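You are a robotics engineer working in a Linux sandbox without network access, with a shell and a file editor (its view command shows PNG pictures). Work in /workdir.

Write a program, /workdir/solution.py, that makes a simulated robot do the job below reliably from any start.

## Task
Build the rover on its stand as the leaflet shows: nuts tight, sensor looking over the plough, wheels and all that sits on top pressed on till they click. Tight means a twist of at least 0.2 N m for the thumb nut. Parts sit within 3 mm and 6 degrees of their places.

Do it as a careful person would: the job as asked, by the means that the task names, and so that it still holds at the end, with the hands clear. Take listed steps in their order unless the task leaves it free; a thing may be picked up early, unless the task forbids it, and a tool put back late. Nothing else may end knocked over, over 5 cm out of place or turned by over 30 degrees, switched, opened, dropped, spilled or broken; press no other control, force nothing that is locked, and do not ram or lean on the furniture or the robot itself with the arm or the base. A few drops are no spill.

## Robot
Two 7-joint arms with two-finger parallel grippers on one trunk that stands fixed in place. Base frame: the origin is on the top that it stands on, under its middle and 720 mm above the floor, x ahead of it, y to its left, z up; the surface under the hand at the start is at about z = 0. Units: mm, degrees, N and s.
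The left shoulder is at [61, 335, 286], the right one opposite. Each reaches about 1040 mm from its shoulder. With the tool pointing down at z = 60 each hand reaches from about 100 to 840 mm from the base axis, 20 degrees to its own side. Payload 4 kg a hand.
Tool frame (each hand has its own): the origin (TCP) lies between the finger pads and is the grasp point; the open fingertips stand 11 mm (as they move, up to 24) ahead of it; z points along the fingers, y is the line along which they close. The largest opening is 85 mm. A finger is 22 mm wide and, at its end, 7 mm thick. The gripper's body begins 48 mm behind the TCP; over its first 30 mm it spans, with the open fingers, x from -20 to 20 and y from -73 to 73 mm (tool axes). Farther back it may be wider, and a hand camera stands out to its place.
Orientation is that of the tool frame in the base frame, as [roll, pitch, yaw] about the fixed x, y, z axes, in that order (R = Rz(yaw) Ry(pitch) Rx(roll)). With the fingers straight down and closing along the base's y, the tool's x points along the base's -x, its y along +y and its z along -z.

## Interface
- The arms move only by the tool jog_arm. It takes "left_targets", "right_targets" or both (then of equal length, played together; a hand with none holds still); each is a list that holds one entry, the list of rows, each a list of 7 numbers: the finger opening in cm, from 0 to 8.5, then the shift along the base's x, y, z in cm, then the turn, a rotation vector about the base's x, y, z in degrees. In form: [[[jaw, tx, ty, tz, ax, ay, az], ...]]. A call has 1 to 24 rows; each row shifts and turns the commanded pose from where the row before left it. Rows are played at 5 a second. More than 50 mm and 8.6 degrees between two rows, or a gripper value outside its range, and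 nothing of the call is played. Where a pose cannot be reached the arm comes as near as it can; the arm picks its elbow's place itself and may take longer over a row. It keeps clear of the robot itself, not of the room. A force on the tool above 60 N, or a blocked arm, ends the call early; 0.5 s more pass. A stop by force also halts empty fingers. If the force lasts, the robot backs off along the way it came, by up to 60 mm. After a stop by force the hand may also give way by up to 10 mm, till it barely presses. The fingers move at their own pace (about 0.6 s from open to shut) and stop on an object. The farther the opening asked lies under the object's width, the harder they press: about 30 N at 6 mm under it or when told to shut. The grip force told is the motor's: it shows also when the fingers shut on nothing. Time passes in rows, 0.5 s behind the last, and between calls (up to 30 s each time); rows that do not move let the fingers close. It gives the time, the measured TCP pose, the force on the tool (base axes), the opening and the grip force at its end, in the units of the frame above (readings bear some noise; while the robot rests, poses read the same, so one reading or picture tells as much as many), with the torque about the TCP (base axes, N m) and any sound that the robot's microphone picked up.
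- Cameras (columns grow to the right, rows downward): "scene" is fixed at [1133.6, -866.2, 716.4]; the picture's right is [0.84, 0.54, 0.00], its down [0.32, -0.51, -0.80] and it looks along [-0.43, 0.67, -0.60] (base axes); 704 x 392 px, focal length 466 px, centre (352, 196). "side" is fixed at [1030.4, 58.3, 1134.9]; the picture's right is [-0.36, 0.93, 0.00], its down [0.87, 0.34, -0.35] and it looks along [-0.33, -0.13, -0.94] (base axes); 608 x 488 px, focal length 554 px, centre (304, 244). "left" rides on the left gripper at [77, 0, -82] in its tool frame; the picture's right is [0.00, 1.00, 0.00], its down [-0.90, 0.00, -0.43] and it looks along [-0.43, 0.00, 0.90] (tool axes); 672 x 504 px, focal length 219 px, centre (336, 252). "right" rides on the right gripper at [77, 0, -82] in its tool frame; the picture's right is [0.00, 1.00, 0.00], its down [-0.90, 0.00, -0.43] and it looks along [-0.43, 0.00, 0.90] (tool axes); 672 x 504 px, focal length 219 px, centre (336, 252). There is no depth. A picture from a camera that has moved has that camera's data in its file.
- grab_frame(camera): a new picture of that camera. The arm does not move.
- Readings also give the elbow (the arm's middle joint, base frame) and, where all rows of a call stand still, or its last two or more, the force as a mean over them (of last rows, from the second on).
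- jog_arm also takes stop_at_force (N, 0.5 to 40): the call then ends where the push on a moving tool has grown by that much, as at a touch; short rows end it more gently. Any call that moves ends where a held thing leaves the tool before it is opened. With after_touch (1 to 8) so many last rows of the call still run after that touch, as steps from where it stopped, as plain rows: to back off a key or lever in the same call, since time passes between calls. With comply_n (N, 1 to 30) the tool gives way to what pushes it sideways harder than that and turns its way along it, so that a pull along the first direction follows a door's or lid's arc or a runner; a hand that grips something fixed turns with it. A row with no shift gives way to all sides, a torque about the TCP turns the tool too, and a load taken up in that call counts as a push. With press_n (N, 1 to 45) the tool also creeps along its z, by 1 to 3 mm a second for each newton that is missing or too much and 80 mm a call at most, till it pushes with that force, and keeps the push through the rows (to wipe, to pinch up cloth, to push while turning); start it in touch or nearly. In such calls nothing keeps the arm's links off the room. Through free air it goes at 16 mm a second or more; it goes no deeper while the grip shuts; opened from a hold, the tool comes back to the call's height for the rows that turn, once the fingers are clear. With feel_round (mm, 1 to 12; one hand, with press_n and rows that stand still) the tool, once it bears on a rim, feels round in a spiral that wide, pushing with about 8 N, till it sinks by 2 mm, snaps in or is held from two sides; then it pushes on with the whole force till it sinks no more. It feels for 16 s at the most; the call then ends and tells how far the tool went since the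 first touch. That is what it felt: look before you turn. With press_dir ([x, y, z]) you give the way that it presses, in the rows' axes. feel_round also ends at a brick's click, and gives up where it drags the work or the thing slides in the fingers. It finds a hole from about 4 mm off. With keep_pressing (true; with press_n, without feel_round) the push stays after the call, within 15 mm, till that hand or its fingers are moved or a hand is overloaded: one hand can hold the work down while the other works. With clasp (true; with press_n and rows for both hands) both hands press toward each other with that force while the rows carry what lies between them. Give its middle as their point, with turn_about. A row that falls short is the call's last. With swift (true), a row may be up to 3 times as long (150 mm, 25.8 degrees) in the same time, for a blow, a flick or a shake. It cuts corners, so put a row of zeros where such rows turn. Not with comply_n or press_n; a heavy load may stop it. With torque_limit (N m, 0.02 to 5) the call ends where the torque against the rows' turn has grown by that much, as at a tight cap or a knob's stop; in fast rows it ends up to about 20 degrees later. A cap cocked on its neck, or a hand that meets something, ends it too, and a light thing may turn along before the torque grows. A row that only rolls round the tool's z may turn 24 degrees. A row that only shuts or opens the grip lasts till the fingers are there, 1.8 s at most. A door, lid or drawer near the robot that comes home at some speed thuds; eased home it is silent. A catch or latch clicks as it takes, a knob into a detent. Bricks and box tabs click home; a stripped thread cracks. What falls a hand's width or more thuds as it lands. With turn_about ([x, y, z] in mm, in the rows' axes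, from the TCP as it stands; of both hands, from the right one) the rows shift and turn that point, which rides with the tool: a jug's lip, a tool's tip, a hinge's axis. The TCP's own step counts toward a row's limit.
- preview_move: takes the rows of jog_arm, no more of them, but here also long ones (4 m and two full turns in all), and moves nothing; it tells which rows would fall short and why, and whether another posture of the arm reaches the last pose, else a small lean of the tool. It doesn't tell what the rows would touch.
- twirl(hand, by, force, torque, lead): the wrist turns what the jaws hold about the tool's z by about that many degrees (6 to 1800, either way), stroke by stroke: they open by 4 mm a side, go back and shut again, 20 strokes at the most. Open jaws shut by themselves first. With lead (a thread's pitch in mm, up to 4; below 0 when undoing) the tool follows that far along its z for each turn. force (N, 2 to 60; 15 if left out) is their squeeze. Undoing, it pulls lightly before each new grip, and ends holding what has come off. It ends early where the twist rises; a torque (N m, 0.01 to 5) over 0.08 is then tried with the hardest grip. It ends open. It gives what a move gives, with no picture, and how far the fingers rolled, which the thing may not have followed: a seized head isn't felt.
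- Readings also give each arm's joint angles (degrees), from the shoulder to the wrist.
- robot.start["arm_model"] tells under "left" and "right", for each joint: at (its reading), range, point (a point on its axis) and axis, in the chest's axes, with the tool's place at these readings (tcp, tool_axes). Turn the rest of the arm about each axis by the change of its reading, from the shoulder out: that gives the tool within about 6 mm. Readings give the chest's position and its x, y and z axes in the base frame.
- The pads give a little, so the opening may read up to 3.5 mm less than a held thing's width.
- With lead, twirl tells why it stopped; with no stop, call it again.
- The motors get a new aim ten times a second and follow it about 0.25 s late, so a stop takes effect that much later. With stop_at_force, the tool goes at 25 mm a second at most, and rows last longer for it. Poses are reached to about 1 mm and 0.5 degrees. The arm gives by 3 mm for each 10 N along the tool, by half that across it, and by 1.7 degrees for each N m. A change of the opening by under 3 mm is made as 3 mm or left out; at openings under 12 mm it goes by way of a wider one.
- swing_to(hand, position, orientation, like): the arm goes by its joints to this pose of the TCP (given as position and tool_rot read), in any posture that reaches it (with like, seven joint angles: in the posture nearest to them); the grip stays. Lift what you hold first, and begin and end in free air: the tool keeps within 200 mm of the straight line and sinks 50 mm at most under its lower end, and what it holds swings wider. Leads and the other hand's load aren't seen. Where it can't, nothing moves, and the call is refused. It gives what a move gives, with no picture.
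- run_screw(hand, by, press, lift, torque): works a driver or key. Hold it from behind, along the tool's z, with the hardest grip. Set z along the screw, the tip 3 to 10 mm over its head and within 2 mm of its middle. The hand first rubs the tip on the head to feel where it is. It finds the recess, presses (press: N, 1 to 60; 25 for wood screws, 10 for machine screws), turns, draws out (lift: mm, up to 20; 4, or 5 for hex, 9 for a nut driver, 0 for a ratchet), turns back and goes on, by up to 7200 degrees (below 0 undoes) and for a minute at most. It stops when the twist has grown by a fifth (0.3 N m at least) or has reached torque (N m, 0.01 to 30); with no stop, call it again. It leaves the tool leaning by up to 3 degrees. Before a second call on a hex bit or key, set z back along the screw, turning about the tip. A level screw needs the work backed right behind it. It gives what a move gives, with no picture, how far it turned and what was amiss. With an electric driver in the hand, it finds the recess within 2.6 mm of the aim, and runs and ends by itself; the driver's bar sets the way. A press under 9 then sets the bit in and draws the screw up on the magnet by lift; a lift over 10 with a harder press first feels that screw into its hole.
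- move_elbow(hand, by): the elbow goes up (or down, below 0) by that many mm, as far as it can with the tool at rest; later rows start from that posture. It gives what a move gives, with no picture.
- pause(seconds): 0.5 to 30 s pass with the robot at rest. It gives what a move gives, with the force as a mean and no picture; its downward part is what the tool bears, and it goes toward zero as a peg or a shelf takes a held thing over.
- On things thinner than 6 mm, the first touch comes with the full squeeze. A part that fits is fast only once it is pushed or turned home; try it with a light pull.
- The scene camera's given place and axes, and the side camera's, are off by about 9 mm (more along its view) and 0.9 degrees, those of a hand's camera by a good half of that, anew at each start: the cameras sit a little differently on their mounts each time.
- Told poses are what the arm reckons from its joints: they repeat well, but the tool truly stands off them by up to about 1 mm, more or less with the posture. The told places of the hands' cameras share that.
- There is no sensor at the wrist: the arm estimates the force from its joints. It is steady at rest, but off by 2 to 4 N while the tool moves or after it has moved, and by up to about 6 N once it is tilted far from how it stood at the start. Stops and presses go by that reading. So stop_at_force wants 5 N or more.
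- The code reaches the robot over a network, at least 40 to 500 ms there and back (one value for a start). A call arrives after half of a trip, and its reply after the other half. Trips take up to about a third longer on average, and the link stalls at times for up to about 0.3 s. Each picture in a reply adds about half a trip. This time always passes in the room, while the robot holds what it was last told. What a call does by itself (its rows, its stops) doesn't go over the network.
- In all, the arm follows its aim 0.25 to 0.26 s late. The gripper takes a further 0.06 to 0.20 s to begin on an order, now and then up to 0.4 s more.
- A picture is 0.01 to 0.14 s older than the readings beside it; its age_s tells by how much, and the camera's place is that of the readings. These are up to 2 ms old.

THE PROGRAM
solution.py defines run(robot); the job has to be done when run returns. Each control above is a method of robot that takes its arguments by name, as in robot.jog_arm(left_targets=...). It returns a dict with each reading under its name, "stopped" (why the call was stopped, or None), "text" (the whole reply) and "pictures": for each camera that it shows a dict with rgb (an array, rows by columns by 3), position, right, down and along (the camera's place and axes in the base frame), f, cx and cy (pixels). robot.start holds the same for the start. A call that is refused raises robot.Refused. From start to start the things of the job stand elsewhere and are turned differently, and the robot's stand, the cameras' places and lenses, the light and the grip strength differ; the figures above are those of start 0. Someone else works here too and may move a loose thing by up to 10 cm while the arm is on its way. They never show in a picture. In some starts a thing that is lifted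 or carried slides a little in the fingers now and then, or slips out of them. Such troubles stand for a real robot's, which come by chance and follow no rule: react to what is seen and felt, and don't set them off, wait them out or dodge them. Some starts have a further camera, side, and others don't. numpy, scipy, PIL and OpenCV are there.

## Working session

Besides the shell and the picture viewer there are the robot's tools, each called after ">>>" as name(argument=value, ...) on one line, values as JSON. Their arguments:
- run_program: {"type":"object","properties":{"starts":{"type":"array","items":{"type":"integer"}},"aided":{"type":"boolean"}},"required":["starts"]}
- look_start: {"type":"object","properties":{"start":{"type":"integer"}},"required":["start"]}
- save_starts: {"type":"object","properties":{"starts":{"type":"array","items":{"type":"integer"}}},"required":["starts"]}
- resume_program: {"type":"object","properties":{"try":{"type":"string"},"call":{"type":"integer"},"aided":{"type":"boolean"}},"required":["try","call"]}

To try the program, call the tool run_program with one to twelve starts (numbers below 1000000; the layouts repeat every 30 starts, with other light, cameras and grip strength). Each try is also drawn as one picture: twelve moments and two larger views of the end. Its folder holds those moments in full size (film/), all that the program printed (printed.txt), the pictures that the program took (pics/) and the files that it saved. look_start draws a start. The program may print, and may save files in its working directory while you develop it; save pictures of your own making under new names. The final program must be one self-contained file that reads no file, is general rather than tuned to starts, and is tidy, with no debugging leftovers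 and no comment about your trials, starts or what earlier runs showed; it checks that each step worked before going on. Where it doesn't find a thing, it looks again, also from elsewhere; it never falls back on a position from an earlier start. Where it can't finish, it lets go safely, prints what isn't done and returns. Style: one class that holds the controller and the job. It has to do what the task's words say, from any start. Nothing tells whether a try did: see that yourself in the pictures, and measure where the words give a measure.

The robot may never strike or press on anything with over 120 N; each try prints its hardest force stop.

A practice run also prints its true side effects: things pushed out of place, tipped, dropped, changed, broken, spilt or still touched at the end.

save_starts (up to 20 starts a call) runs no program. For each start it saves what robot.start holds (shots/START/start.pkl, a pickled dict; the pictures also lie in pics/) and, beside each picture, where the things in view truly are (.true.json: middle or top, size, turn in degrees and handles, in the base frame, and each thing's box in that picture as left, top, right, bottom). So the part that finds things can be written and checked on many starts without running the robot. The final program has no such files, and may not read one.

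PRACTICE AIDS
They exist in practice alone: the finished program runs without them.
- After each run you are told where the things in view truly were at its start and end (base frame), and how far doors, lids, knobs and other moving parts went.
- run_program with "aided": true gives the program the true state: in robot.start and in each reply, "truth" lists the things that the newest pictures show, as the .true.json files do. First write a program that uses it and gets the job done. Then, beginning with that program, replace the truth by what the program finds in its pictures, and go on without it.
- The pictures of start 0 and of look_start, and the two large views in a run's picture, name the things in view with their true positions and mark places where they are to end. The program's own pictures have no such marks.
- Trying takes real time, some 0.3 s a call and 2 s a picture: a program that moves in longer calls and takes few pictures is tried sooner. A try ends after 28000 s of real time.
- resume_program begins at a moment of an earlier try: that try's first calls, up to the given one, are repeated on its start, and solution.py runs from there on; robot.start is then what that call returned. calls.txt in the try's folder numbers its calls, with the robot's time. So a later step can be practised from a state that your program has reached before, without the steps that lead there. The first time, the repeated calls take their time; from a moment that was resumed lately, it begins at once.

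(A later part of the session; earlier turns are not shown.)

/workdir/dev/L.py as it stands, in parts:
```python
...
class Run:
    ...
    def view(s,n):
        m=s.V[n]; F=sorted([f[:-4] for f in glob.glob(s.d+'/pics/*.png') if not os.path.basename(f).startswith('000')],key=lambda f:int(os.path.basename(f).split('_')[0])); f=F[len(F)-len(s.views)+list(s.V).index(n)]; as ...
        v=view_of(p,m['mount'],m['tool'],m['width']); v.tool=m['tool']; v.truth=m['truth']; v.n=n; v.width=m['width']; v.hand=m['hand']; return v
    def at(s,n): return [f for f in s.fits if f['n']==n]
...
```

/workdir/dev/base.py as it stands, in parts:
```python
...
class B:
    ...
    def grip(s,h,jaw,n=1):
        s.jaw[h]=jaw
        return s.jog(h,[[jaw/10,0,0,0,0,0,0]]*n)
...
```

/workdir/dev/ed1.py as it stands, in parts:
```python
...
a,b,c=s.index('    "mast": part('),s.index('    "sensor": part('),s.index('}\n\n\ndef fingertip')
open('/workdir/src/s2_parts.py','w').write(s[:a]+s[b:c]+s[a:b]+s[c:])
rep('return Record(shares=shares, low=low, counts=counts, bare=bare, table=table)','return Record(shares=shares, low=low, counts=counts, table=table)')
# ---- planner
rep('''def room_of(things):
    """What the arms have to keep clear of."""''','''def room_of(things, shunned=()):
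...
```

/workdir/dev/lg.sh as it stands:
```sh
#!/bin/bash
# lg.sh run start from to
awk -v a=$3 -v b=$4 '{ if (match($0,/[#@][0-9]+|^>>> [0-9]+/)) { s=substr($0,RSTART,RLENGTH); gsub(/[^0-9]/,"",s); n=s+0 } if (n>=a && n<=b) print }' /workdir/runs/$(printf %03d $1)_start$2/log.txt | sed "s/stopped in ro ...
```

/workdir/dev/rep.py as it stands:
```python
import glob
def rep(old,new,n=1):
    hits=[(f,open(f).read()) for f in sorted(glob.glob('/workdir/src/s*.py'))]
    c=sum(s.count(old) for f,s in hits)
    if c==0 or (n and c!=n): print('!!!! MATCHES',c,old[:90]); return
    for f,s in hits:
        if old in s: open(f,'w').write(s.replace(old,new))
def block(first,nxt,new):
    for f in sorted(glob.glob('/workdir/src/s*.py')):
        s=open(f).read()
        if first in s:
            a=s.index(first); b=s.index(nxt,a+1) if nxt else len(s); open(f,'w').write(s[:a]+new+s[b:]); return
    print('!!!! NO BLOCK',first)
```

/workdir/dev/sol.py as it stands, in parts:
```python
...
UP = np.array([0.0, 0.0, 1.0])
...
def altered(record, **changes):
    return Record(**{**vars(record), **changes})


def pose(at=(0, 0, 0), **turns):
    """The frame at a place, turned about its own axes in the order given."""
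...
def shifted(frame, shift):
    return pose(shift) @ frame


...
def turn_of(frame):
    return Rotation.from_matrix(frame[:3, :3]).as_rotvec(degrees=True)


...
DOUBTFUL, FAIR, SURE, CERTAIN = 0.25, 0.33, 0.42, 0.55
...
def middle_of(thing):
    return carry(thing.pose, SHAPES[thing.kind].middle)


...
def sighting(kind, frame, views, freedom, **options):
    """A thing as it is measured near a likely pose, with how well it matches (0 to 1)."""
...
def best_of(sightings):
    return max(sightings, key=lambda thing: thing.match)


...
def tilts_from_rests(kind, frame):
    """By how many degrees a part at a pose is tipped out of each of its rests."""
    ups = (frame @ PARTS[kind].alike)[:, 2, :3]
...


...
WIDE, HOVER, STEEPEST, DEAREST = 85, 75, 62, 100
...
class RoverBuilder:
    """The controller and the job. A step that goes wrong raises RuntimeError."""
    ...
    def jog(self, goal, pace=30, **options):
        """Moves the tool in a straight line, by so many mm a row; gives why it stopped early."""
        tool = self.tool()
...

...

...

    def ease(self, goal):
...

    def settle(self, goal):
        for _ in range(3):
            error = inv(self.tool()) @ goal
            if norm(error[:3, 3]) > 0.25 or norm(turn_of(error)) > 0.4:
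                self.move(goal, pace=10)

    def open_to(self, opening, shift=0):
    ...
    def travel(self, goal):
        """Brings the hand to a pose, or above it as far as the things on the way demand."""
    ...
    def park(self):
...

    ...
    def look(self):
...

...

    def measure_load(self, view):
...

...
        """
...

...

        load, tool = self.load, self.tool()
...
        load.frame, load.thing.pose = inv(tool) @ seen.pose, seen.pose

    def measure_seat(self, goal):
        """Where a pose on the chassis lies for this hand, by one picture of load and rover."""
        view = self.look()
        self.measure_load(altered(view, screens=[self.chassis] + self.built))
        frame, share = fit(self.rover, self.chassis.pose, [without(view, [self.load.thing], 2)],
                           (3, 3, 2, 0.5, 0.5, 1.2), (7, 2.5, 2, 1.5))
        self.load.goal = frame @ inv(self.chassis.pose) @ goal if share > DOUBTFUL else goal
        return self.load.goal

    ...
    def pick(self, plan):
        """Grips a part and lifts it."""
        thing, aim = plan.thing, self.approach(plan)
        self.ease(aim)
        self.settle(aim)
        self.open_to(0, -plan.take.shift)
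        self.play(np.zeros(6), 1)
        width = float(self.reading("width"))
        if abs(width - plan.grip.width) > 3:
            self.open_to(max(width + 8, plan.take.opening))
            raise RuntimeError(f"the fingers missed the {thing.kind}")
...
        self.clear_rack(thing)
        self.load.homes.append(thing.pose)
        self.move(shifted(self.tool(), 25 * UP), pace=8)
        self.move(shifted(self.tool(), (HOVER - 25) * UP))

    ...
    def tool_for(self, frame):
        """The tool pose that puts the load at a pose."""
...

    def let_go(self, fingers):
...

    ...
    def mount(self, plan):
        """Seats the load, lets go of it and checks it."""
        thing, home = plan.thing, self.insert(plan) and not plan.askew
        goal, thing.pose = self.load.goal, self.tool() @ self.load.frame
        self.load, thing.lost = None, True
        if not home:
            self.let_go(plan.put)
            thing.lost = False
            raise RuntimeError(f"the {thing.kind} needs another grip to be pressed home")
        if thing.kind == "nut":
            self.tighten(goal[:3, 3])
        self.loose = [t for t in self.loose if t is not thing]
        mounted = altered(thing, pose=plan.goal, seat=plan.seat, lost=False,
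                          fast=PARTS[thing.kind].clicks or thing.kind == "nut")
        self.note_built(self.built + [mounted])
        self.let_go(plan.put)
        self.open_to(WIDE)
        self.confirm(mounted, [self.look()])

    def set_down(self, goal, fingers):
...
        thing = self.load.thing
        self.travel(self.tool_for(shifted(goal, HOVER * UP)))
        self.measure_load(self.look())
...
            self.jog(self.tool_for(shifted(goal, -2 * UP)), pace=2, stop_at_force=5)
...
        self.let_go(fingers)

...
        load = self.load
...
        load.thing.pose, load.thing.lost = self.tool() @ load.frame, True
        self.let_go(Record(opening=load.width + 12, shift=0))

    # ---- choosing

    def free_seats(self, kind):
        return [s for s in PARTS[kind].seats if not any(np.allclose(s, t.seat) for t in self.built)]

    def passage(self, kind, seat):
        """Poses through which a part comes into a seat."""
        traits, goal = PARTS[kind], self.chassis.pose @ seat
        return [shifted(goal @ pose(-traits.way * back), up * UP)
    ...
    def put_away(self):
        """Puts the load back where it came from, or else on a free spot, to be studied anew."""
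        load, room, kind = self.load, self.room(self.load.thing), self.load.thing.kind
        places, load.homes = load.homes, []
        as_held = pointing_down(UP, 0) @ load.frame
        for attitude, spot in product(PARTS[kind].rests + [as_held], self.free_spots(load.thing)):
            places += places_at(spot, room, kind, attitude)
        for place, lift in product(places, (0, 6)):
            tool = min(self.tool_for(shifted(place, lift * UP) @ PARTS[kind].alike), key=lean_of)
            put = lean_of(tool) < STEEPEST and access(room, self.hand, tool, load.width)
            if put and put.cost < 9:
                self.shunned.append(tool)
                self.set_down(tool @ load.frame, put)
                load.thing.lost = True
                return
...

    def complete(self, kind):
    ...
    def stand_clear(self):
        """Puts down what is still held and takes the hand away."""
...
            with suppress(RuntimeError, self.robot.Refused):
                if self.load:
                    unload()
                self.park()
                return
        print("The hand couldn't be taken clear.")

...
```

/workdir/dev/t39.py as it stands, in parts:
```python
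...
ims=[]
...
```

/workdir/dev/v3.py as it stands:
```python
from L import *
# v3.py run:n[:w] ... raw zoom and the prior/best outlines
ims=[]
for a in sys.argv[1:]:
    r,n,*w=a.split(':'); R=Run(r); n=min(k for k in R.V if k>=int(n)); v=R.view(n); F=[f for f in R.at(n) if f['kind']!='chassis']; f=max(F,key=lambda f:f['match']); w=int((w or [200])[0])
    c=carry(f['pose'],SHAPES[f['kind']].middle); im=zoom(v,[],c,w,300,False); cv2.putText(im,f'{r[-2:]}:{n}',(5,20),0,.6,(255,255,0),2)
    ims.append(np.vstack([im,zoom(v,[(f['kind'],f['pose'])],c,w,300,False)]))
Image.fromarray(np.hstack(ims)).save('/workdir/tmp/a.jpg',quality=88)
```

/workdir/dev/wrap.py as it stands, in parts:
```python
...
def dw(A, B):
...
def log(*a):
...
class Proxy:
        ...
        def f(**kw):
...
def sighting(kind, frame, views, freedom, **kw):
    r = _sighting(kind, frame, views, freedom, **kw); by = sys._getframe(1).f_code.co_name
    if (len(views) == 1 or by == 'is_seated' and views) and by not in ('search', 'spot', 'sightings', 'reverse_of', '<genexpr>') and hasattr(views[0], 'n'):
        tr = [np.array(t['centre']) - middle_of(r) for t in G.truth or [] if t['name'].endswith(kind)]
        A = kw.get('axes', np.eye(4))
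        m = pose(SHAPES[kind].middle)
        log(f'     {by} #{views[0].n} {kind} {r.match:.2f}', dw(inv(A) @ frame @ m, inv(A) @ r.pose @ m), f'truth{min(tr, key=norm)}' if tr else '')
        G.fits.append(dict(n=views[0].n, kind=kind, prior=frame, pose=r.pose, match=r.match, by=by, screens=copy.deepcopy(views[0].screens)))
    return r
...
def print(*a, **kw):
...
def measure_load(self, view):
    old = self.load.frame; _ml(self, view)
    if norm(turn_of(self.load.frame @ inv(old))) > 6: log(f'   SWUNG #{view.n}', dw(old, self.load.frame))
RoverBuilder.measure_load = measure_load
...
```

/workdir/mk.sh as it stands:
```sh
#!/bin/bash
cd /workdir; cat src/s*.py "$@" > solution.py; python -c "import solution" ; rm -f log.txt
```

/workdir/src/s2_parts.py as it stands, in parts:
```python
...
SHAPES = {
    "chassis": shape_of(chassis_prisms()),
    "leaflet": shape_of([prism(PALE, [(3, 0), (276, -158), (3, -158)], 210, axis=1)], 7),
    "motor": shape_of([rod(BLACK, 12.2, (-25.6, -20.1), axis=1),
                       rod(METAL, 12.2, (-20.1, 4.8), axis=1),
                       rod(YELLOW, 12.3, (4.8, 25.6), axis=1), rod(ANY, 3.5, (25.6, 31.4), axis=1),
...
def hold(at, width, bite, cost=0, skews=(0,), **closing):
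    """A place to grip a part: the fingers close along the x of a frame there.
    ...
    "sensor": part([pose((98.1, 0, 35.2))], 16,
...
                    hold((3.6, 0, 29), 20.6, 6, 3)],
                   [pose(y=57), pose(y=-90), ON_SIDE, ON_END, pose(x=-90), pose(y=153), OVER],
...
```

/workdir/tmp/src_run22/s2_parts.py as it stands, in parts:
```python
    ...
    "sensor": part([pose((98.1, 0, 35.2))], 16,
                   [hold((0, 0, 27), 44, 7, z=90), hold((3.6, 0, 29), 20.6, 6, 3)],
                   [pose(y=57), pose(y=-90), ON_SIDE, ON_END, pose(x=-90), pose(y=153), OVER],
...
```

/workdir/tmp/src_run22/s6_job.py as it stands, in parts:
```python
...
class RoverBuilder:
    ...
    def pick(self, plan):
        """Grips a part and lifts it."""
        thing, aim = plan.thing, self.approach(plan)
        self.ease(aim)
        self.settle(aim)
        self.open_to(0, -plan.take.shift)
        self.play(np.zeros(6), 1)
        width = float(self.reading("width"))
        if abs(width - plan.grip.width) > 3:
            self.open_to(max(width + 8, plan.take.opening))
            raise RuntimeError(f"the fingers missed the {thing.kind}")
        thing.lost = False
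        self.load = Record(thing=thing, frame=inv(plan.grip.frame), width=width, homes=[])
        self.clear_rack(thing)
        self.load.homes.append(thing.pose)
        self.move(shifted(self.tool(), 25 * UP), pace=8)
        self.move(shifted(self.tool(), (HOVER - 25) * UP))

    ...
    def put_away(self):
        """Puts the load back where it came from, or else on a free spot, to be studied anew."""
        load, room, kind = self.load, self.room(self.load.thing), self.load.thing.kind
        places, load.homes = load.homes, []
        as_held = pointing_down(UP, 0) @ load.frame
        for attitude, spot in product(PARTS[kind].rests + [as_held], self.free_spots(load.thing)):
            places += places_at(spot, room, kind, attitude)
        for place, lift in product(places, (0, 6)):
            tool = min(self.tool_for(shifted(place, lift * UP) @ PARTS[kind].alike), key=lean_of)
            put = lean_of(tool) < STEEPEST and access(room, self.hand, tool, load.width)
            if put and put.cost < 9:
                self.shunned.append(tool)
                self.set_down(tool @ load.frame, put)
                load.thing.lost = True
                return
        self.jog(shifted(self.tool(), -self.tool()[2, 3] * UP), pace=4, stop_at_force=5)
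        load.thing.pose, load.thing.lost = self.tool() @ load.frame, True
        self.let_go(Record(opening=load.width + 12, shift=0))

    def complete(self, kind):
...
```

```bash
cd /workdir && rm -rf tmp/src_run22 && cp -r src tmp/src_run22 && cd dev && cat > ed14.py <<'E'
from rep import *
block('    def measure_load(self, view):','    def measure_seat(','''    def measure_load(self, view):
        """Finds how the load sits in the fingers: as before, as picked, slid or swung round.

        One picture tells little of depth, so the more a pose differs from the last, the better
        it has to match; least of all does a load slide upward.
        """
        def near(frame, freedom, **options):
            return sighting(load.thing.kind, tool @ frame, [view], freedom, axes=tool, **options)

        def doubted(seen):
            rise = (middle_of(seen) - middle_of(kept))[2]
            turn = norm(turn_of(seen.pose @ inv(kept.pose)))
            return altered(seen, match=seen.match - 0.07 - max(3 * rise, -rise) / 100 - turn / 250)

        load, tool = self.load, self.tool()
        kept, picked = (near(f, (4, 1, 0.7, 0.7, 2, 0.7)) for f in (load.frame, load.picked))
        moved = [near(load.frame, (9, 1, 9, 1, 14, 1), reaches=(16, 6, 2.5, 2, 1.5))]
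        if best_of([kept, picked] + moved).match < FAIR:
            moved += [near(pose(y=angle) @ load.frame, (4, 1, 4, 1, 8, 1))
                      for angle in (-30, -15, 15, 30)]
        seen = best_of([kept, altered(picked, match=picked.match - 0.04), *map(doubted, moved)])
        load.frame, load.thing.pose = inv(tool) @ seen.pose, seen.pose

''')
rep('''        self.load = Record(thing=thing, frame=inv(plan.grip.frame), width=width, homes=[])
''','''        self.load = Record(thing=thing, frame=held, picked=held, width=width, homes=[])
''')
rep('''        thing.lost = False
        self.load = Record(''','''        thing.lost, held = False, inv(plan.grip.frame)
        self.load = Record(''')
block('    def ease(self, goal):','    def settle(','''    def feel_to(self, goal):
        """Moves slowly, and gives whether something is in the way; one touch may be misread."""
        return self.jog(goal, pace=4.5, stop_at_force=9) and self.jog(goal, pace=3, stop_at_force=9)

    def ease(self, goal):
        if self.feel_to(goal):
            raise RuntimeError(f"the {self.hand} hand felt something in its way")

''')
block('    def set_down(self, goal, fingers):','    # ---- choosing','''    def set_down(self, goal, fingers):
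        """Puts the load down; one that touches a little early is let go there, as lost."""
        thing = self.load.thing
        self.travel(self.tool_for(shifted(goal, HOVER * UP)))
        self.measure_load(self.look())
        early = any(self.feel_to(self.tool_for(shifted(goal, up * UP))) for up in (25, 6))
        if (self.tool() - self.tool_for(goal))[2, 3] > 45:
            raise RuntimeError(f"something is in the way of the {thing.kind}")
        if not early:
            self.jog(self.tool_for(shifted(goal, -2 * UP)), pace=2, stop_at_force=5)
        thing.pose, thing.lost = goal, early or min(tilts_from_rests(thing.kind, goal)) > 3
        self.let_go(fingers)

    def set_down_here(self):
        """Lowers the load till it touches, and lets go."""
        load = self.load
        self.feel_to(shifted(self.tool(), -self.tool()[2, 3] * UP))
        load.thing.pose, load.thing.lost = self.tool() @ load.frame, True
        self.let_go(Record(opening=load.width + 12, shift=0))

''')
rep('''        self.jog(shifted(self.tool(), -self.tool()[2, 3] * UP), pace=4, stop_at_force=5)
        load.thing.pose, load.thing.lost = self.tool() @ load.frame, True
        self.let_go(Record(opening=load.width + 12, shift=0))
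''','''        self.set_down_here()
''')
rep('''        for _ in range(3):
            with suppress(RuntimeError, self.robot.Refused):
                if self.load:
                    self.put_away()
                self.park()''','''        for unload in (self.put_away, self.put_away, self.set_down_here, self.set_down_here):
            with suppress(RuntimeError, self.robot.Refused):
                if self.load:
                    unload()
                self.park()''')
rep('''                   [hold((0, 0, 27), 44, 7, z=90), hold((3.6, 0, 29), 20.6, 6, 3)],''','''                   [hold((3, 0, 28), 44, 7, z=90), hold((0, 0, 27), 44, 7, 1, z=90),
                    hold((3.6, 0, 29), 20.6, 6, 3)],''')
E
python ed14.py; cd ..; python dev/lint.py; cd dev; ./lg.sh 22 42 236 330 140 | grep -v "rover #" | head -40; python v3.py 022_start42:251:110 022_start42:254:110 022_start42:321:110 022_start41:598:330 021_start49:583:330
```

```text
1945 lines
approach #240 nut 0.66 [0.5 -0.3 0|0 0 0] 
ld #251 nut 0.19 [-0.5 -0.1 0|0 0.1 0] 
SWUNG #251 [-5.6 -0.6 2.4|0 -23.7 0]
ld #254 nut 0.41 [0.7 -0.5 0|0 -0.3 0] 
#258 t509.0 {stop: 6} off [1.7 -0.1 12.1|-0.3 0.1 0.2] F [0.1, -0.4, 0.4] w 28.6  force
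#259 t514.4 {press_n: 12, feel_round: 3} off [2.3 2.0 4.7|-0.3 0.2 0] F [0.6, 0.5, 2.3] w 28.6  it sank and bears  
ld #260 nut 0.52 [0.5 0 0|0 -0.1 0] 
#265 t579.8 twirl {by: 720} off [578.8, -149.4, 94.2] F [0.3, 0, 0.2] w 41.5 None  720.0
#266 t640.0 twirl {by: 720} off [578.3, -149.8, 92.7] F [0.4, -0.4, -0.4] w 41.5 None  720.0
#267 t699.1 twirl {by: 720} off [578.4, -149.3, 90.5] F [0.9, 0, 0] w 41.5 None  720.0
#268 t711.7 twirl {by: 720} off [578.6, -149.1, 90.6] F [0, -0.8, -0.2] w 41.5 the twist at the wrist rose to the torque asked   11.0
is_seated #272 nut 0.55 [0.2 -0.1 -0.2|-0.1 0.1 0] 
@272 t717.4 nut: nut from [726.  -62.8   0.2] to [761.  -62.8   0.2] right cost 5 lean 24/24 DRAG
approach #275 nut 0.67 [1.0 0.6 0|0 0 -0.1] 
#279 t745.5 {press_n: 7} off [768.7, -59.0, 26.3] F [-2.4, -0.7, 3.4] w 0 None  
review #289 R0 v4 5s: nut 0.66 [719 -69   7] r0+0
@289 t771.5 nut: nut from [719.2 -69.2  -0.4] to [694.4 -44.5  -0.4] right cost 25 lean 0/0 DRAG
approach #292 nut 0.61 [0.7 -0.1 0|0 0 -0.1] 
#296 t793.2 {press_n: 7} off [695.9, -34.6, 38.7] F [2.4, -3.1, 8.0] w 0 None  
review #306 R1 v4 4s: nut 0.76 [700 -48   7] r0+0
@306 t826.9 nut: nut from [699.7 -48.2  -0. ] to [ 703.1 -149.6   63. ] right cost 5 lean 0/0 w28 open 44/44 r0+0 SEAT
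approach #309 nut 0.49 [0.6 -0.2 0|0 0 -0.1] 
ld #321 nut 0.24 [1.0 -0.4 0|0 0.2 0] 
SWUNG #321 [-3.4 -0.6 2.2|0 -22.6 0]
>>> 321 Trying again: the nut sits badly in the fingers.
ld #324 nut 0.32 [-1.4 0.6 -0.1|0 -0.1 0] 
```

View /workdir/tmp/a.jpg

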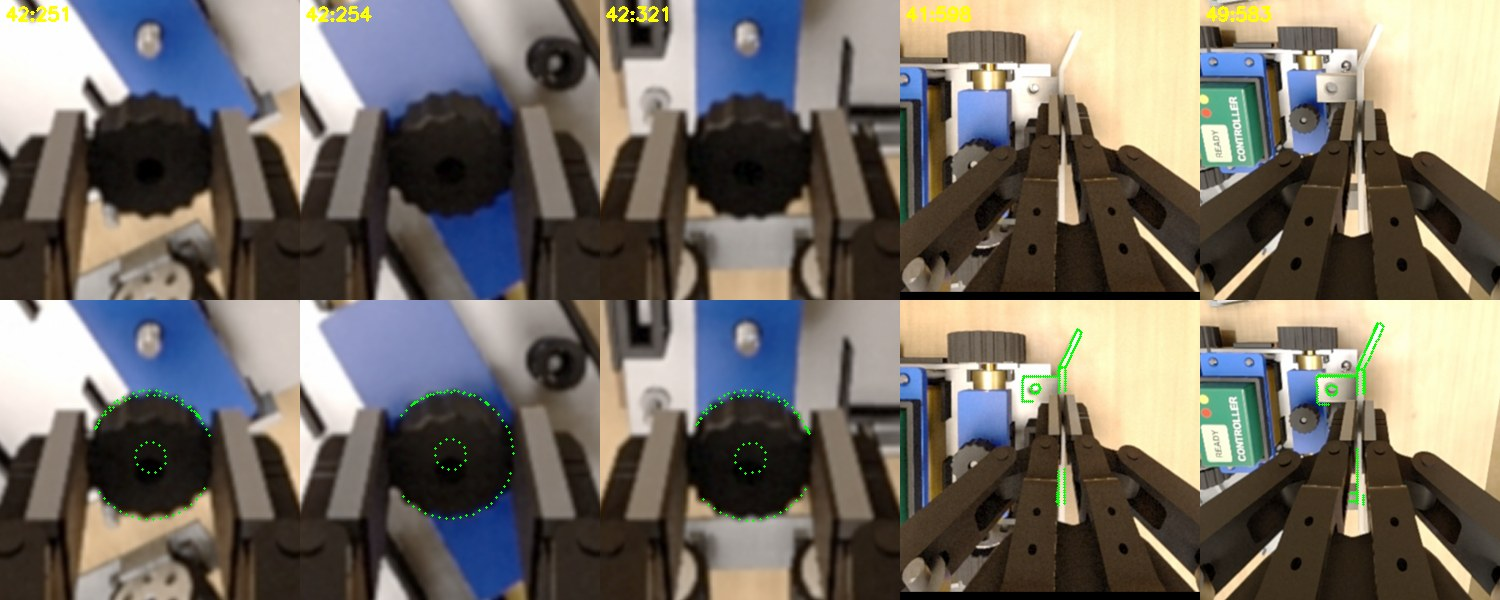

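```bash
cd /workdir/dev && cat > t44.py <<'E'
from L import *
for r,ns in [('022_start42',[251,254,260]),('022_start42',[687,690,715,718,722]),('022_start43',[481,484]),('022_start43',[663,666]),('022_start45',[599,602,624,627,630]),('020_start34',[204,207]),('020_start34',[171,174]),('021_start49',[615,618]),('019_start29',[614,617]),('020_start37',[391,394]),('019_start31',[425,428]),('019_start23',[475,478])]:
    R=Run(r); b=RoverBuilder(Record(start=None)); o=r
    for n in [n for n in ns if n in R.V]:
        F=[f for f in R.at(n) if f['by']=='measure_load']; v=R.view(n); T=v.tool; b.tool=lambda:T; k=F[0]['kind']; m=pose(SHAPES[k].middle)
        if not b.load: fr=inv(T)@F[0]['prior']; b.load=Record(thing=Record(kind=k),frame=fr,picked=fr)
        b.measure_load(altered(v,screens=F[0]['screens']))
        o+=f" | #{n} {((b.load.frame-fr)@m)[:3,3].round(1)} {turn_of(b.load.frame@inv(fr))[1]:.0f}"
    print(k,o)
E
python t44.py
python - <<'E'
s=open('/workdir/dev/wrap.py').read()
s=s.replace("by = sys._getframe(1).f_code.co_name\n    if (len","by = sys._getframe(1).f_code.co_name.replace('near', 'measure_load')\n    if (len")
s=s.replace("""    if norm(turn_of(self.load.frame @ inv(old))) > 6: log(f'   SWUNG #{view.n}', dw(old, self.load.frame))""","""    m = pose(SHAPES[self.load.thing.kind].middle)
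    if norm(turn_of(self.load.frame @ inv(old))) > 6 or norm(((self.load.frame - old) @ m)[:3, 3]) > 4: log(f'   SWUNG #{view.n} {self.load.thing.kind}', dw(old @ m, self.load.frame @ m))""")
open('/workdir/dev/wrap.py','w').write(s)
E
cd .. && ./mk.sh dev/wrap.py && cat dev/sum.py | head -30
```

```text
nut 022_start42 | #251 [-0.5 -0.1  0. ] 0 | #254 [ 0.1 -0.5  0.1] 0 | #260 [ 0.7 -0.7  0.1] 0
sensor 022_start42 | #687 [-1.9 -0.2 -0.1] -0 | #690 [-1.3  0.1  0. ] 1 | #715 [-1.8  0.1 -0. ] 1 | #718 [-2.1 -0.2 -0. ] 0 | #722 [-1.2  0.   0.1] -1
battery 022_start43 | #481 [ 3.2 -0.5  0.1] 0 | #484 [-0.9  0.3  3. ] 1
sensor 022_start43 | #663 [-0.6  0.  -0.1] 1 | #666 [-0.4 -0.1 -0.1] 2
sensor 022_start45 | #599 [-0.7  0.2 -0. ] 0 | #602 [-0.3  0.4  0.1] 1 | #624 [-3.7  0.4 -0. ] 2 | #627 [-3.9  0.2 -0. ] 1 | #630 [-3.3  0.4 -0.1] 1
motor 020_start34 | #204 [18.2  0.   1.7] 39 | #207 [18.   0.1  1.7] 39
motor 020_start34 | #171 [-0.7  0.6  6.4] 3 | #174 [-0.8  0.9  6.4] 3
sensor 021_start49 | #615 [ 2.5 -0.4  0.1] -0 | #618 [-1.5 -0.2  7. ] -3
sensor 019_start29 | #614 [-2.8  0.1  7.5] 1 | #617 [-2.5  0.   7.5] 1
wheel 020_start37 | #391 [ 3.2 -0.3 -5.1] 1 | #394 [ 3.4 -0.3 -5.3] 1
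battery 019_start31 | #425 [1.7 0.3 4.7] 0 | #428 [1.4 0.1 4.4] -1
controller 019_start23 | #475 [-2.   0.6  1.7] -0 | #478 [-2.5  0.2  2.4] -1
import sys,glob,re
for d in sorted(glob.glob(f'/workdir/runs/{int(sys.argv[1]):03d}_*'),key=lambda d:int(d.split('start')[1])):
    if len(sys.argv)>2 and d.split('start')[1] not in sys.argv[2:]: continue
    o='== '+d.split('/')[-1]; prev=None
    for l in open(d+'/log.txt'):
        w=l.split()
        if not w: continue
        if l[0]=='@':
            lean=re.search(r'lean (\S+)',l)[1]
            o+=f" | {w[0][1:]}{w[3][:3]}"+{'SEAT':'','TABLE':'>T','DRAG':'>D'}[w[-1]]+('' if max(map(int,lean.split('/')))<16 else ' '+lean)
        elif l.startswith('>>>'): o+='\n  '+l[4:].strip().replace('Trying again: the ','').replace(' out of the fingers','')
        elif '!!ARM' in l and not re.search(r' 0(\.0)? N',l) : o+='\n   '+l.strip()[:230]+'\n  '
        elif w[0] in('SWUNG','RACK'): o+=' '+l.strip()
        elif 'REFUSED' in l: o+=' REF'
        elif w[0]=='push': o+='.'+('*' if 'snap' in l else '')
        elif w[0]=='review': o+=' {'+' '.join(w[2:4]+w[5:])+'}'
        elif w[0][0]=='#':
            if 'feel_round' in l: o+=' f'
            elif 'press_n' in l: o+=' P'
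            elif "'stop_at_force': 6" in l and 'mot' in o.split('|')[-1]: o+=','
            elif 'twirl' in l: o+='t'
            elif "'stop_at_force': 6" not in l and "'stop_at_force': 5" not in l and ' None ' not in l: o+=' STOP'+w[0]
            if 'HEARD' in l: h=l.split('HEARD ')[1].strip(); o+='*' if h=='snap' else f'<{h}>'
        elif w[0]=='measure_load':
            if prev and prev[1]==w[1]:
                if float(w[3])>float(prev[3])+.1: o+=f" slid{w[1]}"
                elif float(prev[3])<.33: o+=f" low{w[1]}"
            prev=w
        elif l[0] not in ' @' or w[0]=='File': o+='\n'+l.rstrip()
    print(o)
```

```bash
cd /workdir/dev && python - <<'E'
s=open('sum.py').read()
a=s.index("            if prev and prev[1]==w[1]:"); b=s.index("            prev=w")
s=s[:a]+"            if (not prev or prev[1]!=w[1]) and float(w[3])<.25 and w[2]!='nut': o+=f' low{w[1]}'\n"+s[b:]
open('sum.py','w').write(s)
E
```

```text
(no output)
```

>>> run_program(starts=[72,73,75,71,48,51,52])

```text
start 72: the program ran to its end; ended at 1550 s after 726 calls; force stops 0; side effects: none; picture: runs/023_start72/film.png
truly, at the start (base frame, mm): drive motor middle [619.0, -467.0, 16.0], turned -104.0 degrees; drive motor middle [560.0, -453.0, 16.0], turned -104.0 degrees; motor clamp middle [796.0, -292.0, 9.0], turned -48.0 degrees; drive motor middle [810.0, 148.0, 16.0], turned -68.0 degrees; drive motor middle [754.0, 126.0, 16.0], turned -68.0 degrees; motor clamp middle [422.0, 173.0, 9.0], turned -102.0 degrees; rover battery middle [769.0, -498.0, 13.0], turned 154.0 degrees; thumb nut middle [726.0, -63.0, 8.0], turned 158.0 degrees; thumb nut middle [512.0, 315.0, 8.0], turned -48.0 degrees; rover wheel middle [613.0, -330.0,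 33.0], turned 84.0 degrees; rover wheel middle [749.0, -4.0, 33.0], turned 92.0 degrees; rover wheel middle [519.0, -321.0, 33.0], turned 84.0 degrees; rover wheel middle [655.0, -7.0, 33.0], turned 92.0 degrees; deck middle [403.0, -472.0, 8.0], turned 52.0 degrees; controller middle [857.0, 291.0, 12.0], turned -36.0 degrees; plough middle [522.0, 143.0, 21.0], turned 91.0 degrees
truly, at the end (base frame, mm): drive motor middle [702.0, -192.0, 42.0], turned 13.0 degrees; drive motor middle [578.0, -192.0, 42.0], turned 126.0 degrees; motor clamp middle [702.0, -151.0, 54.0], turned 90.0 degrees; drive motor middle [703.0, -110.0, 42.0], turned 166.0 degrees; drive motor middle [580.0, -108.0, 42.0], turned 180.0 degrees; motor clamp middle [579.0, -150.0, 54.0], turned -91.0 degrees; rover battery middle [641.0, -151.0, 43.0], turned 90.0 degrees; thumb nut middle [703.0, -151.0, 70.0], turned 159.0 degrees; thumb nut middle [579.0, -150.0, 70.0], turned -167.0 degrees; rover wheel middle [702.0, -225.0, 42.0], turned 180.0 degrees; rover wheel middle [703.0, -77.0, 42.0], turned 180.0 degrees; rover wheel middle [578.0, -224.0, 42.0], turned 180.0 degrees; rover wheel middle [580.0, -76.0, 42.0], turned -1.0 degrees; deck middle [641.0, -150.0, 74.0], turned 89.0 degrees; controller middle [641.0, -150.0, 84.0], turned -90.0 degrees; plough middle [751.0, -151.0, 37.0], turned 90.0 degrees
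The rover is built.
built 18 t 1549.8 real 1261 cpu 82 MB 436

start 73: the program ran to its end; ended at 1517 s after 701 calls; force stops 0; side effects: none; picture: runs/023_start73/film.png
truly, at the start (base frame, mm): drive motor middle [742.0, -424.0, 16.0], turned -81.0 degrees; drive motor middle [683.0, -433.0, 16.0], turned -81.0 degrees; motor clamp middle [612.0, -429.0, 9.0], turned -82.0 degrees; drive motor middle [779.0, 102.0, 16.0], turned -82.0 degrees; drive motor middle [720.0, 93.0, 16.0], turned -82.0 degrees; motor clamp middle [783.0, 275.0, 9.0], turned -59.0 degrees; rover battery middle [824.0, -334.0, 13.0], turned -71.0 degrees; thumb nut middle [662.0, -591.0, 8.0], turned 41.0 degrees; thumb nut middle [595.0, 260.0, 8.0], turned 95.0 degrees; rover wheel middle [705.0, -318.0, 33.0], turned 67.0 degrees; rover wheel middle [733.0, 15.0, 33.0], turned 90.0 degrees; rover wheel middle [619.0, -282.0, 33.0], turned 67.0 degrees; rover wheel middle [639.0, 15.0, 33.0], turned 90.0 degrees; deck middle [508.0, -505.0, 8.0], turned -60.0 degrees; controller middle [759.0, -57.0, 12.0], turned -97.0 degrees; plough middle [536.0, 45.0, 17.0], turned 65.0 degrees
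truly, at the end (base frame, mm): drive motor middle [579.0, -192.0, 42.0], turned 108.0 degrees; drive motor middle [704.0, -191.0, 42.0], turned 147.0 degrees; motor clamp middle [579.0, -150.0, 54.0], turned -90.0 degrees; drive motor middle [703.0, -108.0, 42.0], turned -180.0 degrees; drive motor middle [579.0, -109.0, 42.0], turned 75.0 degrees; motor clamp middle [703.0, -150.0, 54.0], turned -90.0 degrees; rover battery middle [641.0, -150.0, 43.0], turned -90.0 degrees; thumb nut middle [703.0, -150.0, 70.0], turned 46.0 degrees; thumb nut middle [579.0, -150.0, 70.0], turned -20.0 degrees; rover wheel middle [704.0, -224.0, 42.0], turned -180.0 degrees; rover wheel middle [579.0, -76.0, 42.0], turned -180.0 degrees; rover wheel middle [579.0, -225.0, 42.0], turned -180.0 degrees; rover wheel middle [703.0, -75.0, 42.0], turned -180.0 degrees; deck middle [641.0, -150.0, 74.0], turned -90.0 degrees; controller middle [641.0, -150.0, 84.0], turned -90.0 degrees; plough middle [751.0, -150.0, 37.0], turned 91.0 degrees
The rover is built.
built 18 t 1516.5 real 1298 cpu 90 MB 437

start 75: the program ran to its end; ended at 1487 s after 655 calls; force stops 0; side effects: none; picture: runs/023_start75/film.png
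truly, at the start (base frame, mm): drive motor middle [868.0, -293.0, 16.0], turned -102.0 degrees; drive motor middle [809.0, -280.0, 16.0], turned -102.0 degrees; motor clamp middle [560.0, -522.0, 9.0], turned -112.0 degrees; drive motor middle [735.0, 128.0, 16.0], turned -87.0 degrees; drive motor middle [675.0, 125.0, 16.0], turned -87.0 degrees; motor clamp middle [775.0, 338.0, 9.0], turned 43.0 degrees; rover battery middle [728.0, -592.0, 13.0], turned -30.0 degrees; thumb nut middle [656.0, -469.0, 8.0], turned 96.0 degrees; thumb nut middle [549.0, 17.0, 8.0], turned -8.0 degrees; rover wheel middle [636.0, -316.0, 33.0], turned 88.0 degrees; rover wheel middle [736.0, -25.0, 33.0], turned 90.0 degrees; rover wheel middle [542.0, -313.0, 33.0], turned 88.0 degrees; rover wheel middle [642.0, -25.0, 33.0], turned 90.0 degrees; deck middle [415.0, -486.0, 8.0], turned -40.0 degrees; controller middle [860.0, 131.0, 12.0], turned -118.0 degrees; plough middle [516.0, 150.0, 21.0], turned 90.0 degrees
truly, at the end (base frame, mm): drive motor middle [703.0, -191.0, 42.0], turned 0.0 degrees; drive motor middle [579.0, -191.0, 42.0], turned 0.0 degrees; motor clamp middle [579.0, -150.0, 54.0], turned -90.0 degrees; drive motor middle [703.0, -108.0, 42.0], turned 180.0 degrees; drive motor middle [579.0, -108.0, 42.0], turned 57.0 degrees; motor clamp middle [703.0, -150.0, 54.0], turned 89.0 degrees; rover battery middle [641.0, -149.0, 43.0], turned 90.0 degrees; thumb nut middle [703.0, -150.0, 70.0], turned 98.0 degrees; thumb nut middle [579.0, -150.0, 70.0], turned -62.0 degrees; rover wheel middle [703.0, -224.0, 42.0], turned 180.0 degrees; rover wheel middle [703.0, -76.0, 42.0], turned 180.0 degrees; rover wheel middle [579.0, -224.0, 42.0], turned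 -180.0 degrees; rover wheel middle [579.0, -75.0, 42.0], turned 0.0 degrees; deck middle [641.0, -150.0, 74.0], turned 90.0 degrees; controller middle [641.0, -150.0, 84.0], turned -90.0 degrees; plough middle [751.0, -150.0, 37.0], turned 90.0 degrees
The rover is built.
built 18 t 1487.4 real 1308 cpu 72 MB 427

start 71: the program ran to its end; ended at 1520 s after 707 calls; force stops 0; side effects: none; picture: runs/023_start71/film.png
truly, at the start (base frame, mm): drive motor middle [646.0, -419.0, 16.0], turned -114.0 degrees; drive motor middle [591.0, -395.0, 16.0], turned -114.0 degrees; motor clamp middle [720.0, -231.0, 9.0], turned -179.0 degrees; drive motor middle [764.0, 147.0, 16.0], turned -89.0 degrees; drive motor middle [704.0, 146.0, 16.0], turned -89.0 degrees; motor clamp middle [836.0, -111.0, 9.0], turned 135.0 degrees; rover battery middle [846.0, -339.0, 13.0], turned -144.0 degrees; thumb nut middle [582.0, -482.0, 8.0], turned 152.0 degrees; thumb nut middle [882.0, 78.0, 8.0], turned -78.0 degrees; rover wheel middle [744.0, -301.0, 33.0], turned 97.0 degrees; rover wheel middle [703.0, 49.0, 33.0], turned 112.0 degrees; rover wheel middle [651.0, -313.0, 33.0], turned 97.0 degrees; rover wheel middle [616.0, 13.0, 33.0], turned 112.0 degrees; deck middle [756.0, -551.0, 8.0], turned 108.0 degrees; controller middle [749.0, 275.0, 12.0], turned -48.0 degrees; plough middle [516.0, 286.0, 14.0], turned 76.0 degrees
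truly, at the end (base frame, mm): drive motor middle [703.0, -193.0, 42.0], turned 90.0 degrees; drive motor middle [579.0, -191.0, 42.0], turned 134.0 degrees; motor clamp middle [703.0, -151.0, 54.0], turned -91.0 degrees; drive motor middle [703.0, -110.0, 42.0], turned -180.0 degrees; drive motor middle [580.0, -108.0, 42.0], turned 76.0 degrees; motor clamp middle [580.0, -150.0, 54.0], turned -90.0 degrees; rover battery middle [641.0, -150.0, 43.0], turned -91.0 degrees; thumb nut middle [579.0, -150.0, 70.0], turned 130.0 degrees; thumb nut middle [703.0, -151.0, 70.0], turned 128.0 degrees; rover wheel middle [579.0, -224.0, 42.0], turned 180.0 degrees; rover wheel middle [703.0, -77.0, 42.0], turned -180.0 degrees; rover wheel middle [702.0, -226.0, 42.0], turned 178.0 degrees; rover wheel middle [580.0, -75.0, 42.0], turned -2.0 degrees; deck middle [641.0, -150.0, 74.0], turned 90.0 degrees; controller middle [641.0, -150.0, 84.0], turned -91.0 degrees; plough middle [751.0, -151.0, 37.0], turned 90.0 degrees
The rover is built.
built 18 t 1519.6 real 1321 cpu 96 MB 498

start 48: the program ran to its end; ended at 1589 s after 691 calls; force stops 0; side effects: none; picture: runs/023_start48/film.png
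truly, at the start (base frame, mm): drive motor middle [797.0, -448.0, 16.0], turned -92.0 degrees; drive motor middle [737.0, -447.0, 16.0], turned -92.0 degrees; motor clamp middle [729.0, -252.0, 9.0], turned 174.0 degrees; drive motor middle [689.0, 130.0, 16.0], turned -69.0 degrees; drive motor middle [633.0, 109.0, 16.0], turned -69.0 degrees; motor clamp middle [769.0, 146.0, 9.0], turned 82.0 degrees; rover battery middle [626.0, -483.0, 13.0], turned -109.0 degrees; thumb nut middle [472.0, -172.0, 8.0], turned 158.0 degrees; thumb nut middle [491.0, -58.0, 8.0], turned -86.0 degrees; rover wheel middle [727.0, -324.0, 33.0], turned 97.0 degrees; rover wheel middle [667.0, -5.0, 33.0], turned 94.0 degrees; rover wheel middle [634.0, -336.0, 33.0], turned 97.0 degrees; rover wheel middle [573.0, -12.0, 33.0], turned 94.0 degrees; deck middle [466.0, -472.0, 8.0], turned -144.0 degrees; controller middle [733.0, 317.0, 12.0], turned -151.0 degrees; plough middle [385.0, 178.0, 17.0], turned 53.0 degrees
truly, at the end (base frame, mm): drive motor middle [579.0, -191.0, 42.0], turned -1.0 degrees; drive motor middle [703.0, -192.0, 42.0], turned 113.0 degrees; motor clamp middle [703.0, -151.0, 54.0], turned -89.0 degrees; drive motor middle [579.0, -108.0, 42.0], turned 132.0 degrees; drive motor middle [703.0, -109.0, 42.0], turned 38.0 degrees; motor clamp middle [579.0, -149.0, 54.0], turned 89.0 degrees; rover battery middle [642.0, -151.0, 43.0], turned -90.0 degrees; thumb nut middle [703.0, -151.0, 70.0], turned 72.0 degrees; thumb nut middle [579.0, -150.0, 70.0], turned -145.0 degrees; rover wheel middle [703.0, -225.0, 42.0], turned -1.0 degrees; rover wheel middle [704.0, -77.0, 42.0], turned -2.0 degrees; rover wheel middle [579.0, -224.0, 42.0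], turned -1.0 degrees; rover wheel middle [580.0, -76.0, 42.0], turned 179.0 degrees; deck middle [641.0, -150.0, 74.0], turned -90.0 degrees; controller middle [641.0, -150.0, 84.0], turned 90.0 degrees; plough middle [751.0, -152.0, 37.0], turned 89.0 degrees
Trying again: the motor isn't where it was.
Trying again: the fingers missed the nut.
The rover is built.
built 18 t 1589.2 real 1372 cpu 79 MB 579

start 51: the program ran to its end; ended at 2013 s after 795 calls; force stops 0; side effects: none; picture: runs/023_start51/film.png
truly, at the start (base frame, mm): drive motor middle [666.0, -415.0, 16.0], turned -80.0 degrees; drive motor middle [607.0, -426.0, 16.0], turned -80.0 degrees; motor clamp middle [503.0, -544.0, 9.0], turned -5.0 degrees; drive motor middle [768.0, 119.0, 16.0], turned -98.0 degrees; drive motor middle [708.0, 128.0, 16.0], turned -98.0 degrees; motor clamp middle [670.0, 347.0, 9.0], turned -100.0 degrees; rover battery middle [771.0, -429.0, 13.0], turned -7.0 degrees; thumb nut middle [578.0, -38.0, 8.0], turned 152.0 degrees; thumb nut middle [573.0, 85.0, 8.0], turned 51.0 degrees; rover wheel middle [747.0, -266.0, 33.0], turned 118.0 degrees; rover wheel middle [758.0, 26.0, 33.0], turned 101.0 degrees; rover wheel middle [664.0, -310.0, 33.0], turned 118.0 degrees; rover wheel middle [666.0, 7.0, 33.0], turned 101.0 degrees; deck middle [503.0, -421.0, 8.0], turned -61.0 degrees; controller middle [778.0, 230.0, 12.0], turned -71.0 degrees; plough middle [422.0, 44.0, 17.0], turned -89.0 degrees
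truly, at the end (base frame, mm): drive motor middle [654.0, -191.0, 42.0], turned 8.0 degrees; drive motor middle [529.0, -192.0, 42.0], turned 40.0 degrees; motor clamp middle [529.0, -150.0, 54.0], turned 90.0 degrees; drive motor middle [653.0, -108.0, 42.0], turned 25.0 degrees; drive motor middle [529.0, -109.0, 42.0], turned 66.0 degrees; motor clamp middle [653.0, -149.0, 54.0], turned 91.0 degrees; rover battery middle [591.0, -150.0, 43.0], turned 91.0 degrees; thumb nut middle [653.0, -149.0, 70.0], turned 128.0 degrees; thumb nut middle [529.0, -150.0, 70.0], turned -8.0 degrees; rover wheel middle [530.0, -225.0, 42.0], turned 0.0 degrees; rover wheel middle [529.0, -76.0, 42.0], turned -179.0 degrees; rover wheel middle [654.0, -223.0, 42.0], turned 0.0 degrees; rover wheel middle [653.0, -75.0, 42.0], turned -180.0 degrees; deck middle [591.0, -150.0, 74.0], turned -89.0 degrees; controller middle [591.0, -150.0, 84.0], turned -90.0 degrees; plough middle [701.0, -149.0, 37.0], turned 90.0 degrees
Trying again: the fingers missed the clamp.
Trying again: the nut doesn't get tight.
Trying again: the nut slipped out of the fingers.
Trying again: the nut slipped out of the fingers.
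Trying again: the left hand felt something in its way.
Trying again: the deck needs another grip to be pressed home.
The rover is built.
built 18 t 2012.4 real 1726 cpu 105 MB 712

start 52: the program ran to its end; ended at 1408 s after 633 calls; force stops 0; side effects: none; picture: runs/023_start52/film.png
truly, at the start (base frame, mm): drive motor middle [792.0, -397.0, 16.0], turned -55.0 degrees; drive motor middle [743.0, -431.0, 16.0], turned -55.0 degrees; motor clamp middle [543.0, -322.0, 9.0], turned -67.0 degrees; drive motor middle [751.0, 124.0, 16.0], turned -104.0 degrees; drive motor middle [692.0, 138.0, 16.0], turned -104.0 degrees; motor clamp middle [833.0, 222.0, 9.0], turned 77.0 degrees; rover battery middle [642.0, -581.0, 13.0], turned 48.0 degrees; thumb nut middle [480.0, -143.0, 8.0], turned 7.0 degrees; thumb nut middle [621.0, -288.0, 8.0], turned 143.0 degrees; rover wheel middle [789.0, -273.0, 33.0], turned 90.0 degrees; rover wheel middle [713.0, 28.0, 33.0], turned 96.0 degrees; rover wheel middle [695.0, -273.0, 33.0], turned 90.0 degrees; rover wheel middle [620.0, 18.0, 33.0], turned 96.0 degrees; deck middle [445.0, -470.0, 8.0], turned 156.0 degrees; controller middle [697.0, 360.0, 12.0], turned -133.0 degrees; plough middle [435.0, 244.0, 17.0], turned 70.0 degrees
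truly, at the end (base frame, mm): drive motor middle [580.0, -192.0, 42.0], turned 0.0 degrees; drive motor middle [703.0, -191.0, 42.0], turned 135.0 degrees; motor clamp middle [580.0, -150.0, 54.0], turned -90.0 degrees; drive motor middle [704.0, -109.0, 42.0], turned 180.0 degrees; drive motor middle [580.0, -109.0, 42.0], turned 84.0 degrees; motor clamp middle [703.0, -150.0, 54.0], turned -92.0 degrees; rover battery middle [642.0, -149.0, 43.0], turned 90.0 degrees; thumb nut middle [704.0, -150.0, 70.0], turned 13.0 degrees; thumb nut middle [580.0, -150.0, 70.0], turned 114.0 degrees; rover wheel middle [579.0, -225.0, 42.0], turned 0.0 degrees; rover wheel middle [704.0, -76.0, 42.0], turned 180.0 degrees; rover wheel middle [703.0, -224.0, 42.0], turned 0.0 degrees; rover wheel middle [580.0, -76.0, 42.0], turned 180.0 degrees; deck middle [642.0, -150.0, 74.0], turned -90.0 degrees; controller middle [642.0, -150.0, 84.0], turned -90.0 degrees; plough middle [752.0, -151.0, 37.0], turned 90.0 degrees
The rover is built.
built 18 t 1407.6 real 1208 cpu 72 MB 401
```

```bash
cd /workdir/dev; python sum.py 23; python t39.py '023*'
```

```text
== 023_start48 | 24mot, | 55mot, | 80mot,,,,,,,,,,, f | 149mot
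  152 motor isn't where it was. {R0 v4 motor 0.51 [ 798 -447 16] r0+0} | 162mot | 188cla SWUNG #203 clamp [-2.9 -0.8 3.0|-0.2 -1.4 0.1] f SWUNG #212 clamp [3.5 -0.1 -3.0|0.2 0.4 -0.3] | 216cla | 243nut
  255 fingers missed the nut. {R1 v4 nut 0.72 [510 5 7] r0+0} | 266nut ftttt | 301nut ftttt | 337whe.......*. | 371whe.......*. | 405whe......*. | 438whe.......*. | 472bat | 499dec......*. | 531con 24/24........*. | 567plo 24/24 f* | 595sen>T 24/33 | 617sen 47/10 f.....*. | 651mas f.*.
  691 The rover is built.
  691 built 18 t 1589.2 real 1372 cpu 79 MB 579
== 023_start51 | 24mot, | 51mot, | 78mot, | 106mot 19/12 | 133cla | 160cla
  171 fingers missed the clamp. {R0 v4 clamp 0.63 [735 347 9] r0+0} | 182cla | 209nuttttt | 245nuttttttt
  277 nut doesn't get tight. {R1 v4 nut 0.61 [ 529 -150 71] r0+0} | 287nut f
  307 nut slipped. {R2 v4 nut 0.54 [ 529 -160 75] r0+0} | 317nut STOP#329
  329 nut slipped. {R3 v4 nut 0.56 [ 529 -158 75] r0+4} | 339nut SWUNG #352 nut [3.6 0.0 -1.1|0.0 23.0 -0.0] SWUNG #355 nut [0.5 -0.3 -0.0|-0.1 6.7 0.0] ft | 370whe f.......*. | 414whe STOP#432 STOP#433
  433 left hand felt something in its way. {R4 v4 wheel 0.65 [541 28 29] r0+0} | 450whe f.......*. | 486whe......*. | 519whe......*. | 553bat SWUNG #569 battery [-3.8 -0.3 6.2|-0.1 -2.7 0.2] | 581dec f f SWUNG #616 deck [-2.5 1.2 4.8|0.0 0.2 0.7]
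  618 deck needs another grip to be pressed home. | 619dec......*. | 651con f......*. | 686plo.....*. | 719sen 24/24 f.......*. | 755mas f.*.
  795 The rover is built.
  795 built 18 t 2012.4 real 1726 cpu 105 MB 712
== 023_start52 | 24mot,, | 60mot,,,, f | 100mot, | 127mot 19/12,,, | 162cla | 188cla 33/33 SWUNG #204 clamp [5.2 1.1 5.0|-0.3 -2.4 0.6] f | 217nuttttt | 253nuttttt | 288whe.........*. | 321whe......*. | 355whe......*. | 389whe........*. | 424bat | 451dec......*. | 483con 24/24........*. | 519plo 24/24......*. | 553sen 33/33 f........*. | 589mas f.....*.
  633 The rover is built.
  633 built 18 t 1407.6 real 1208 cpu 72 MB 401
== 023_start71 | 24mot | 50mot,,,, | 93mot, | 121mot 32/12 | 149cla>T 33/33 | 171cla | 201cla>D 24/24 P {R0 v4 clamp 0.56 [ 792 -231 9] r0+0} | 219cla | 245nut ftttt | 281nut>T 33/33 | 302nuttttt | 339whe.......*. | 373whe.......*. | 408whe.......*. | 443whe........*. | 478bat 24/24 | 502dec.....*. | 533con 24/24.........*. | 570plo 41/24.....*. | 604sen>T 24/33 | 625sen 47/10 f......*. | 662mas f.....*.
  707 The rover is built.
  707 built 18 t 1519.6 real 1321 cpu 96 MB 498
== 023_start72 | 24mot, | 51mot, | 78mot, | 106mot>T 19/12 | 126mot, | 158cla | 184cla | 211nut>T | 232nut ftttt | 269nut>D 24/24 P {R0 v4 nut 0.78 [757 -62 7] r0+0} | 286nut>T 24/24 | 307nut ftttt | 344whe.........*. | 380whe......*. | 413whe......*. | 446whe......*. | 479bat | 504dec.......*. | 538con 24/24.........*. | 574plo....*. | 606sen>T 0/57 | 628sen 47/10 REF f.........*. | 680mas f.....*.
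  725 The rover is built.
  725 built 18 t 1549.8 real 1261 cpu 82 MB 436
== 023_start73 | 24mot, | 55mot | 82mot, | 114mot 30/0,, | 146cla | 172cla>T | 194cla | 223nuttttt | 258nut>T 24/24 | 280nut ftttt | 318whe........*. | 353whe........*. | 388whe........*. | 423sen>T 24/33 | 444whe.......*. | 480bat 24/24 | 506dec.......*. | 539con>D 24/24 P {R0 v4 controller 0.69 [793 -58 11] r0+0} | 556con 24/24......*. | 589plo 24/24....*. | 620sen 47/10 f.....*. | 654mas f.......*.
  701 The rover is built.
  701 built 18 t 1516.5 real 1298 cpu 90 MB 437
== 023_start75 | 24mot, | 52mot, | 80mot 19/12, | 107mot 30/0, | 138cla | 165cla>T | 187cla | 216nuttttt | 250nuttttt | 284whe f........*. | 320whe.......*. | 349whe......*. | 382whe......*. | 415bat f | 443dec.....*. | 473con 24/24...........*. | 511plo 24/24.....*. | 544sen>T 0/57 | 565sen 47/10 f..............*... | 610mas f.....*.
  655 The rover is built.
  655 built 18 t 1487.4 real 1308 cpu 72 MB 427
```

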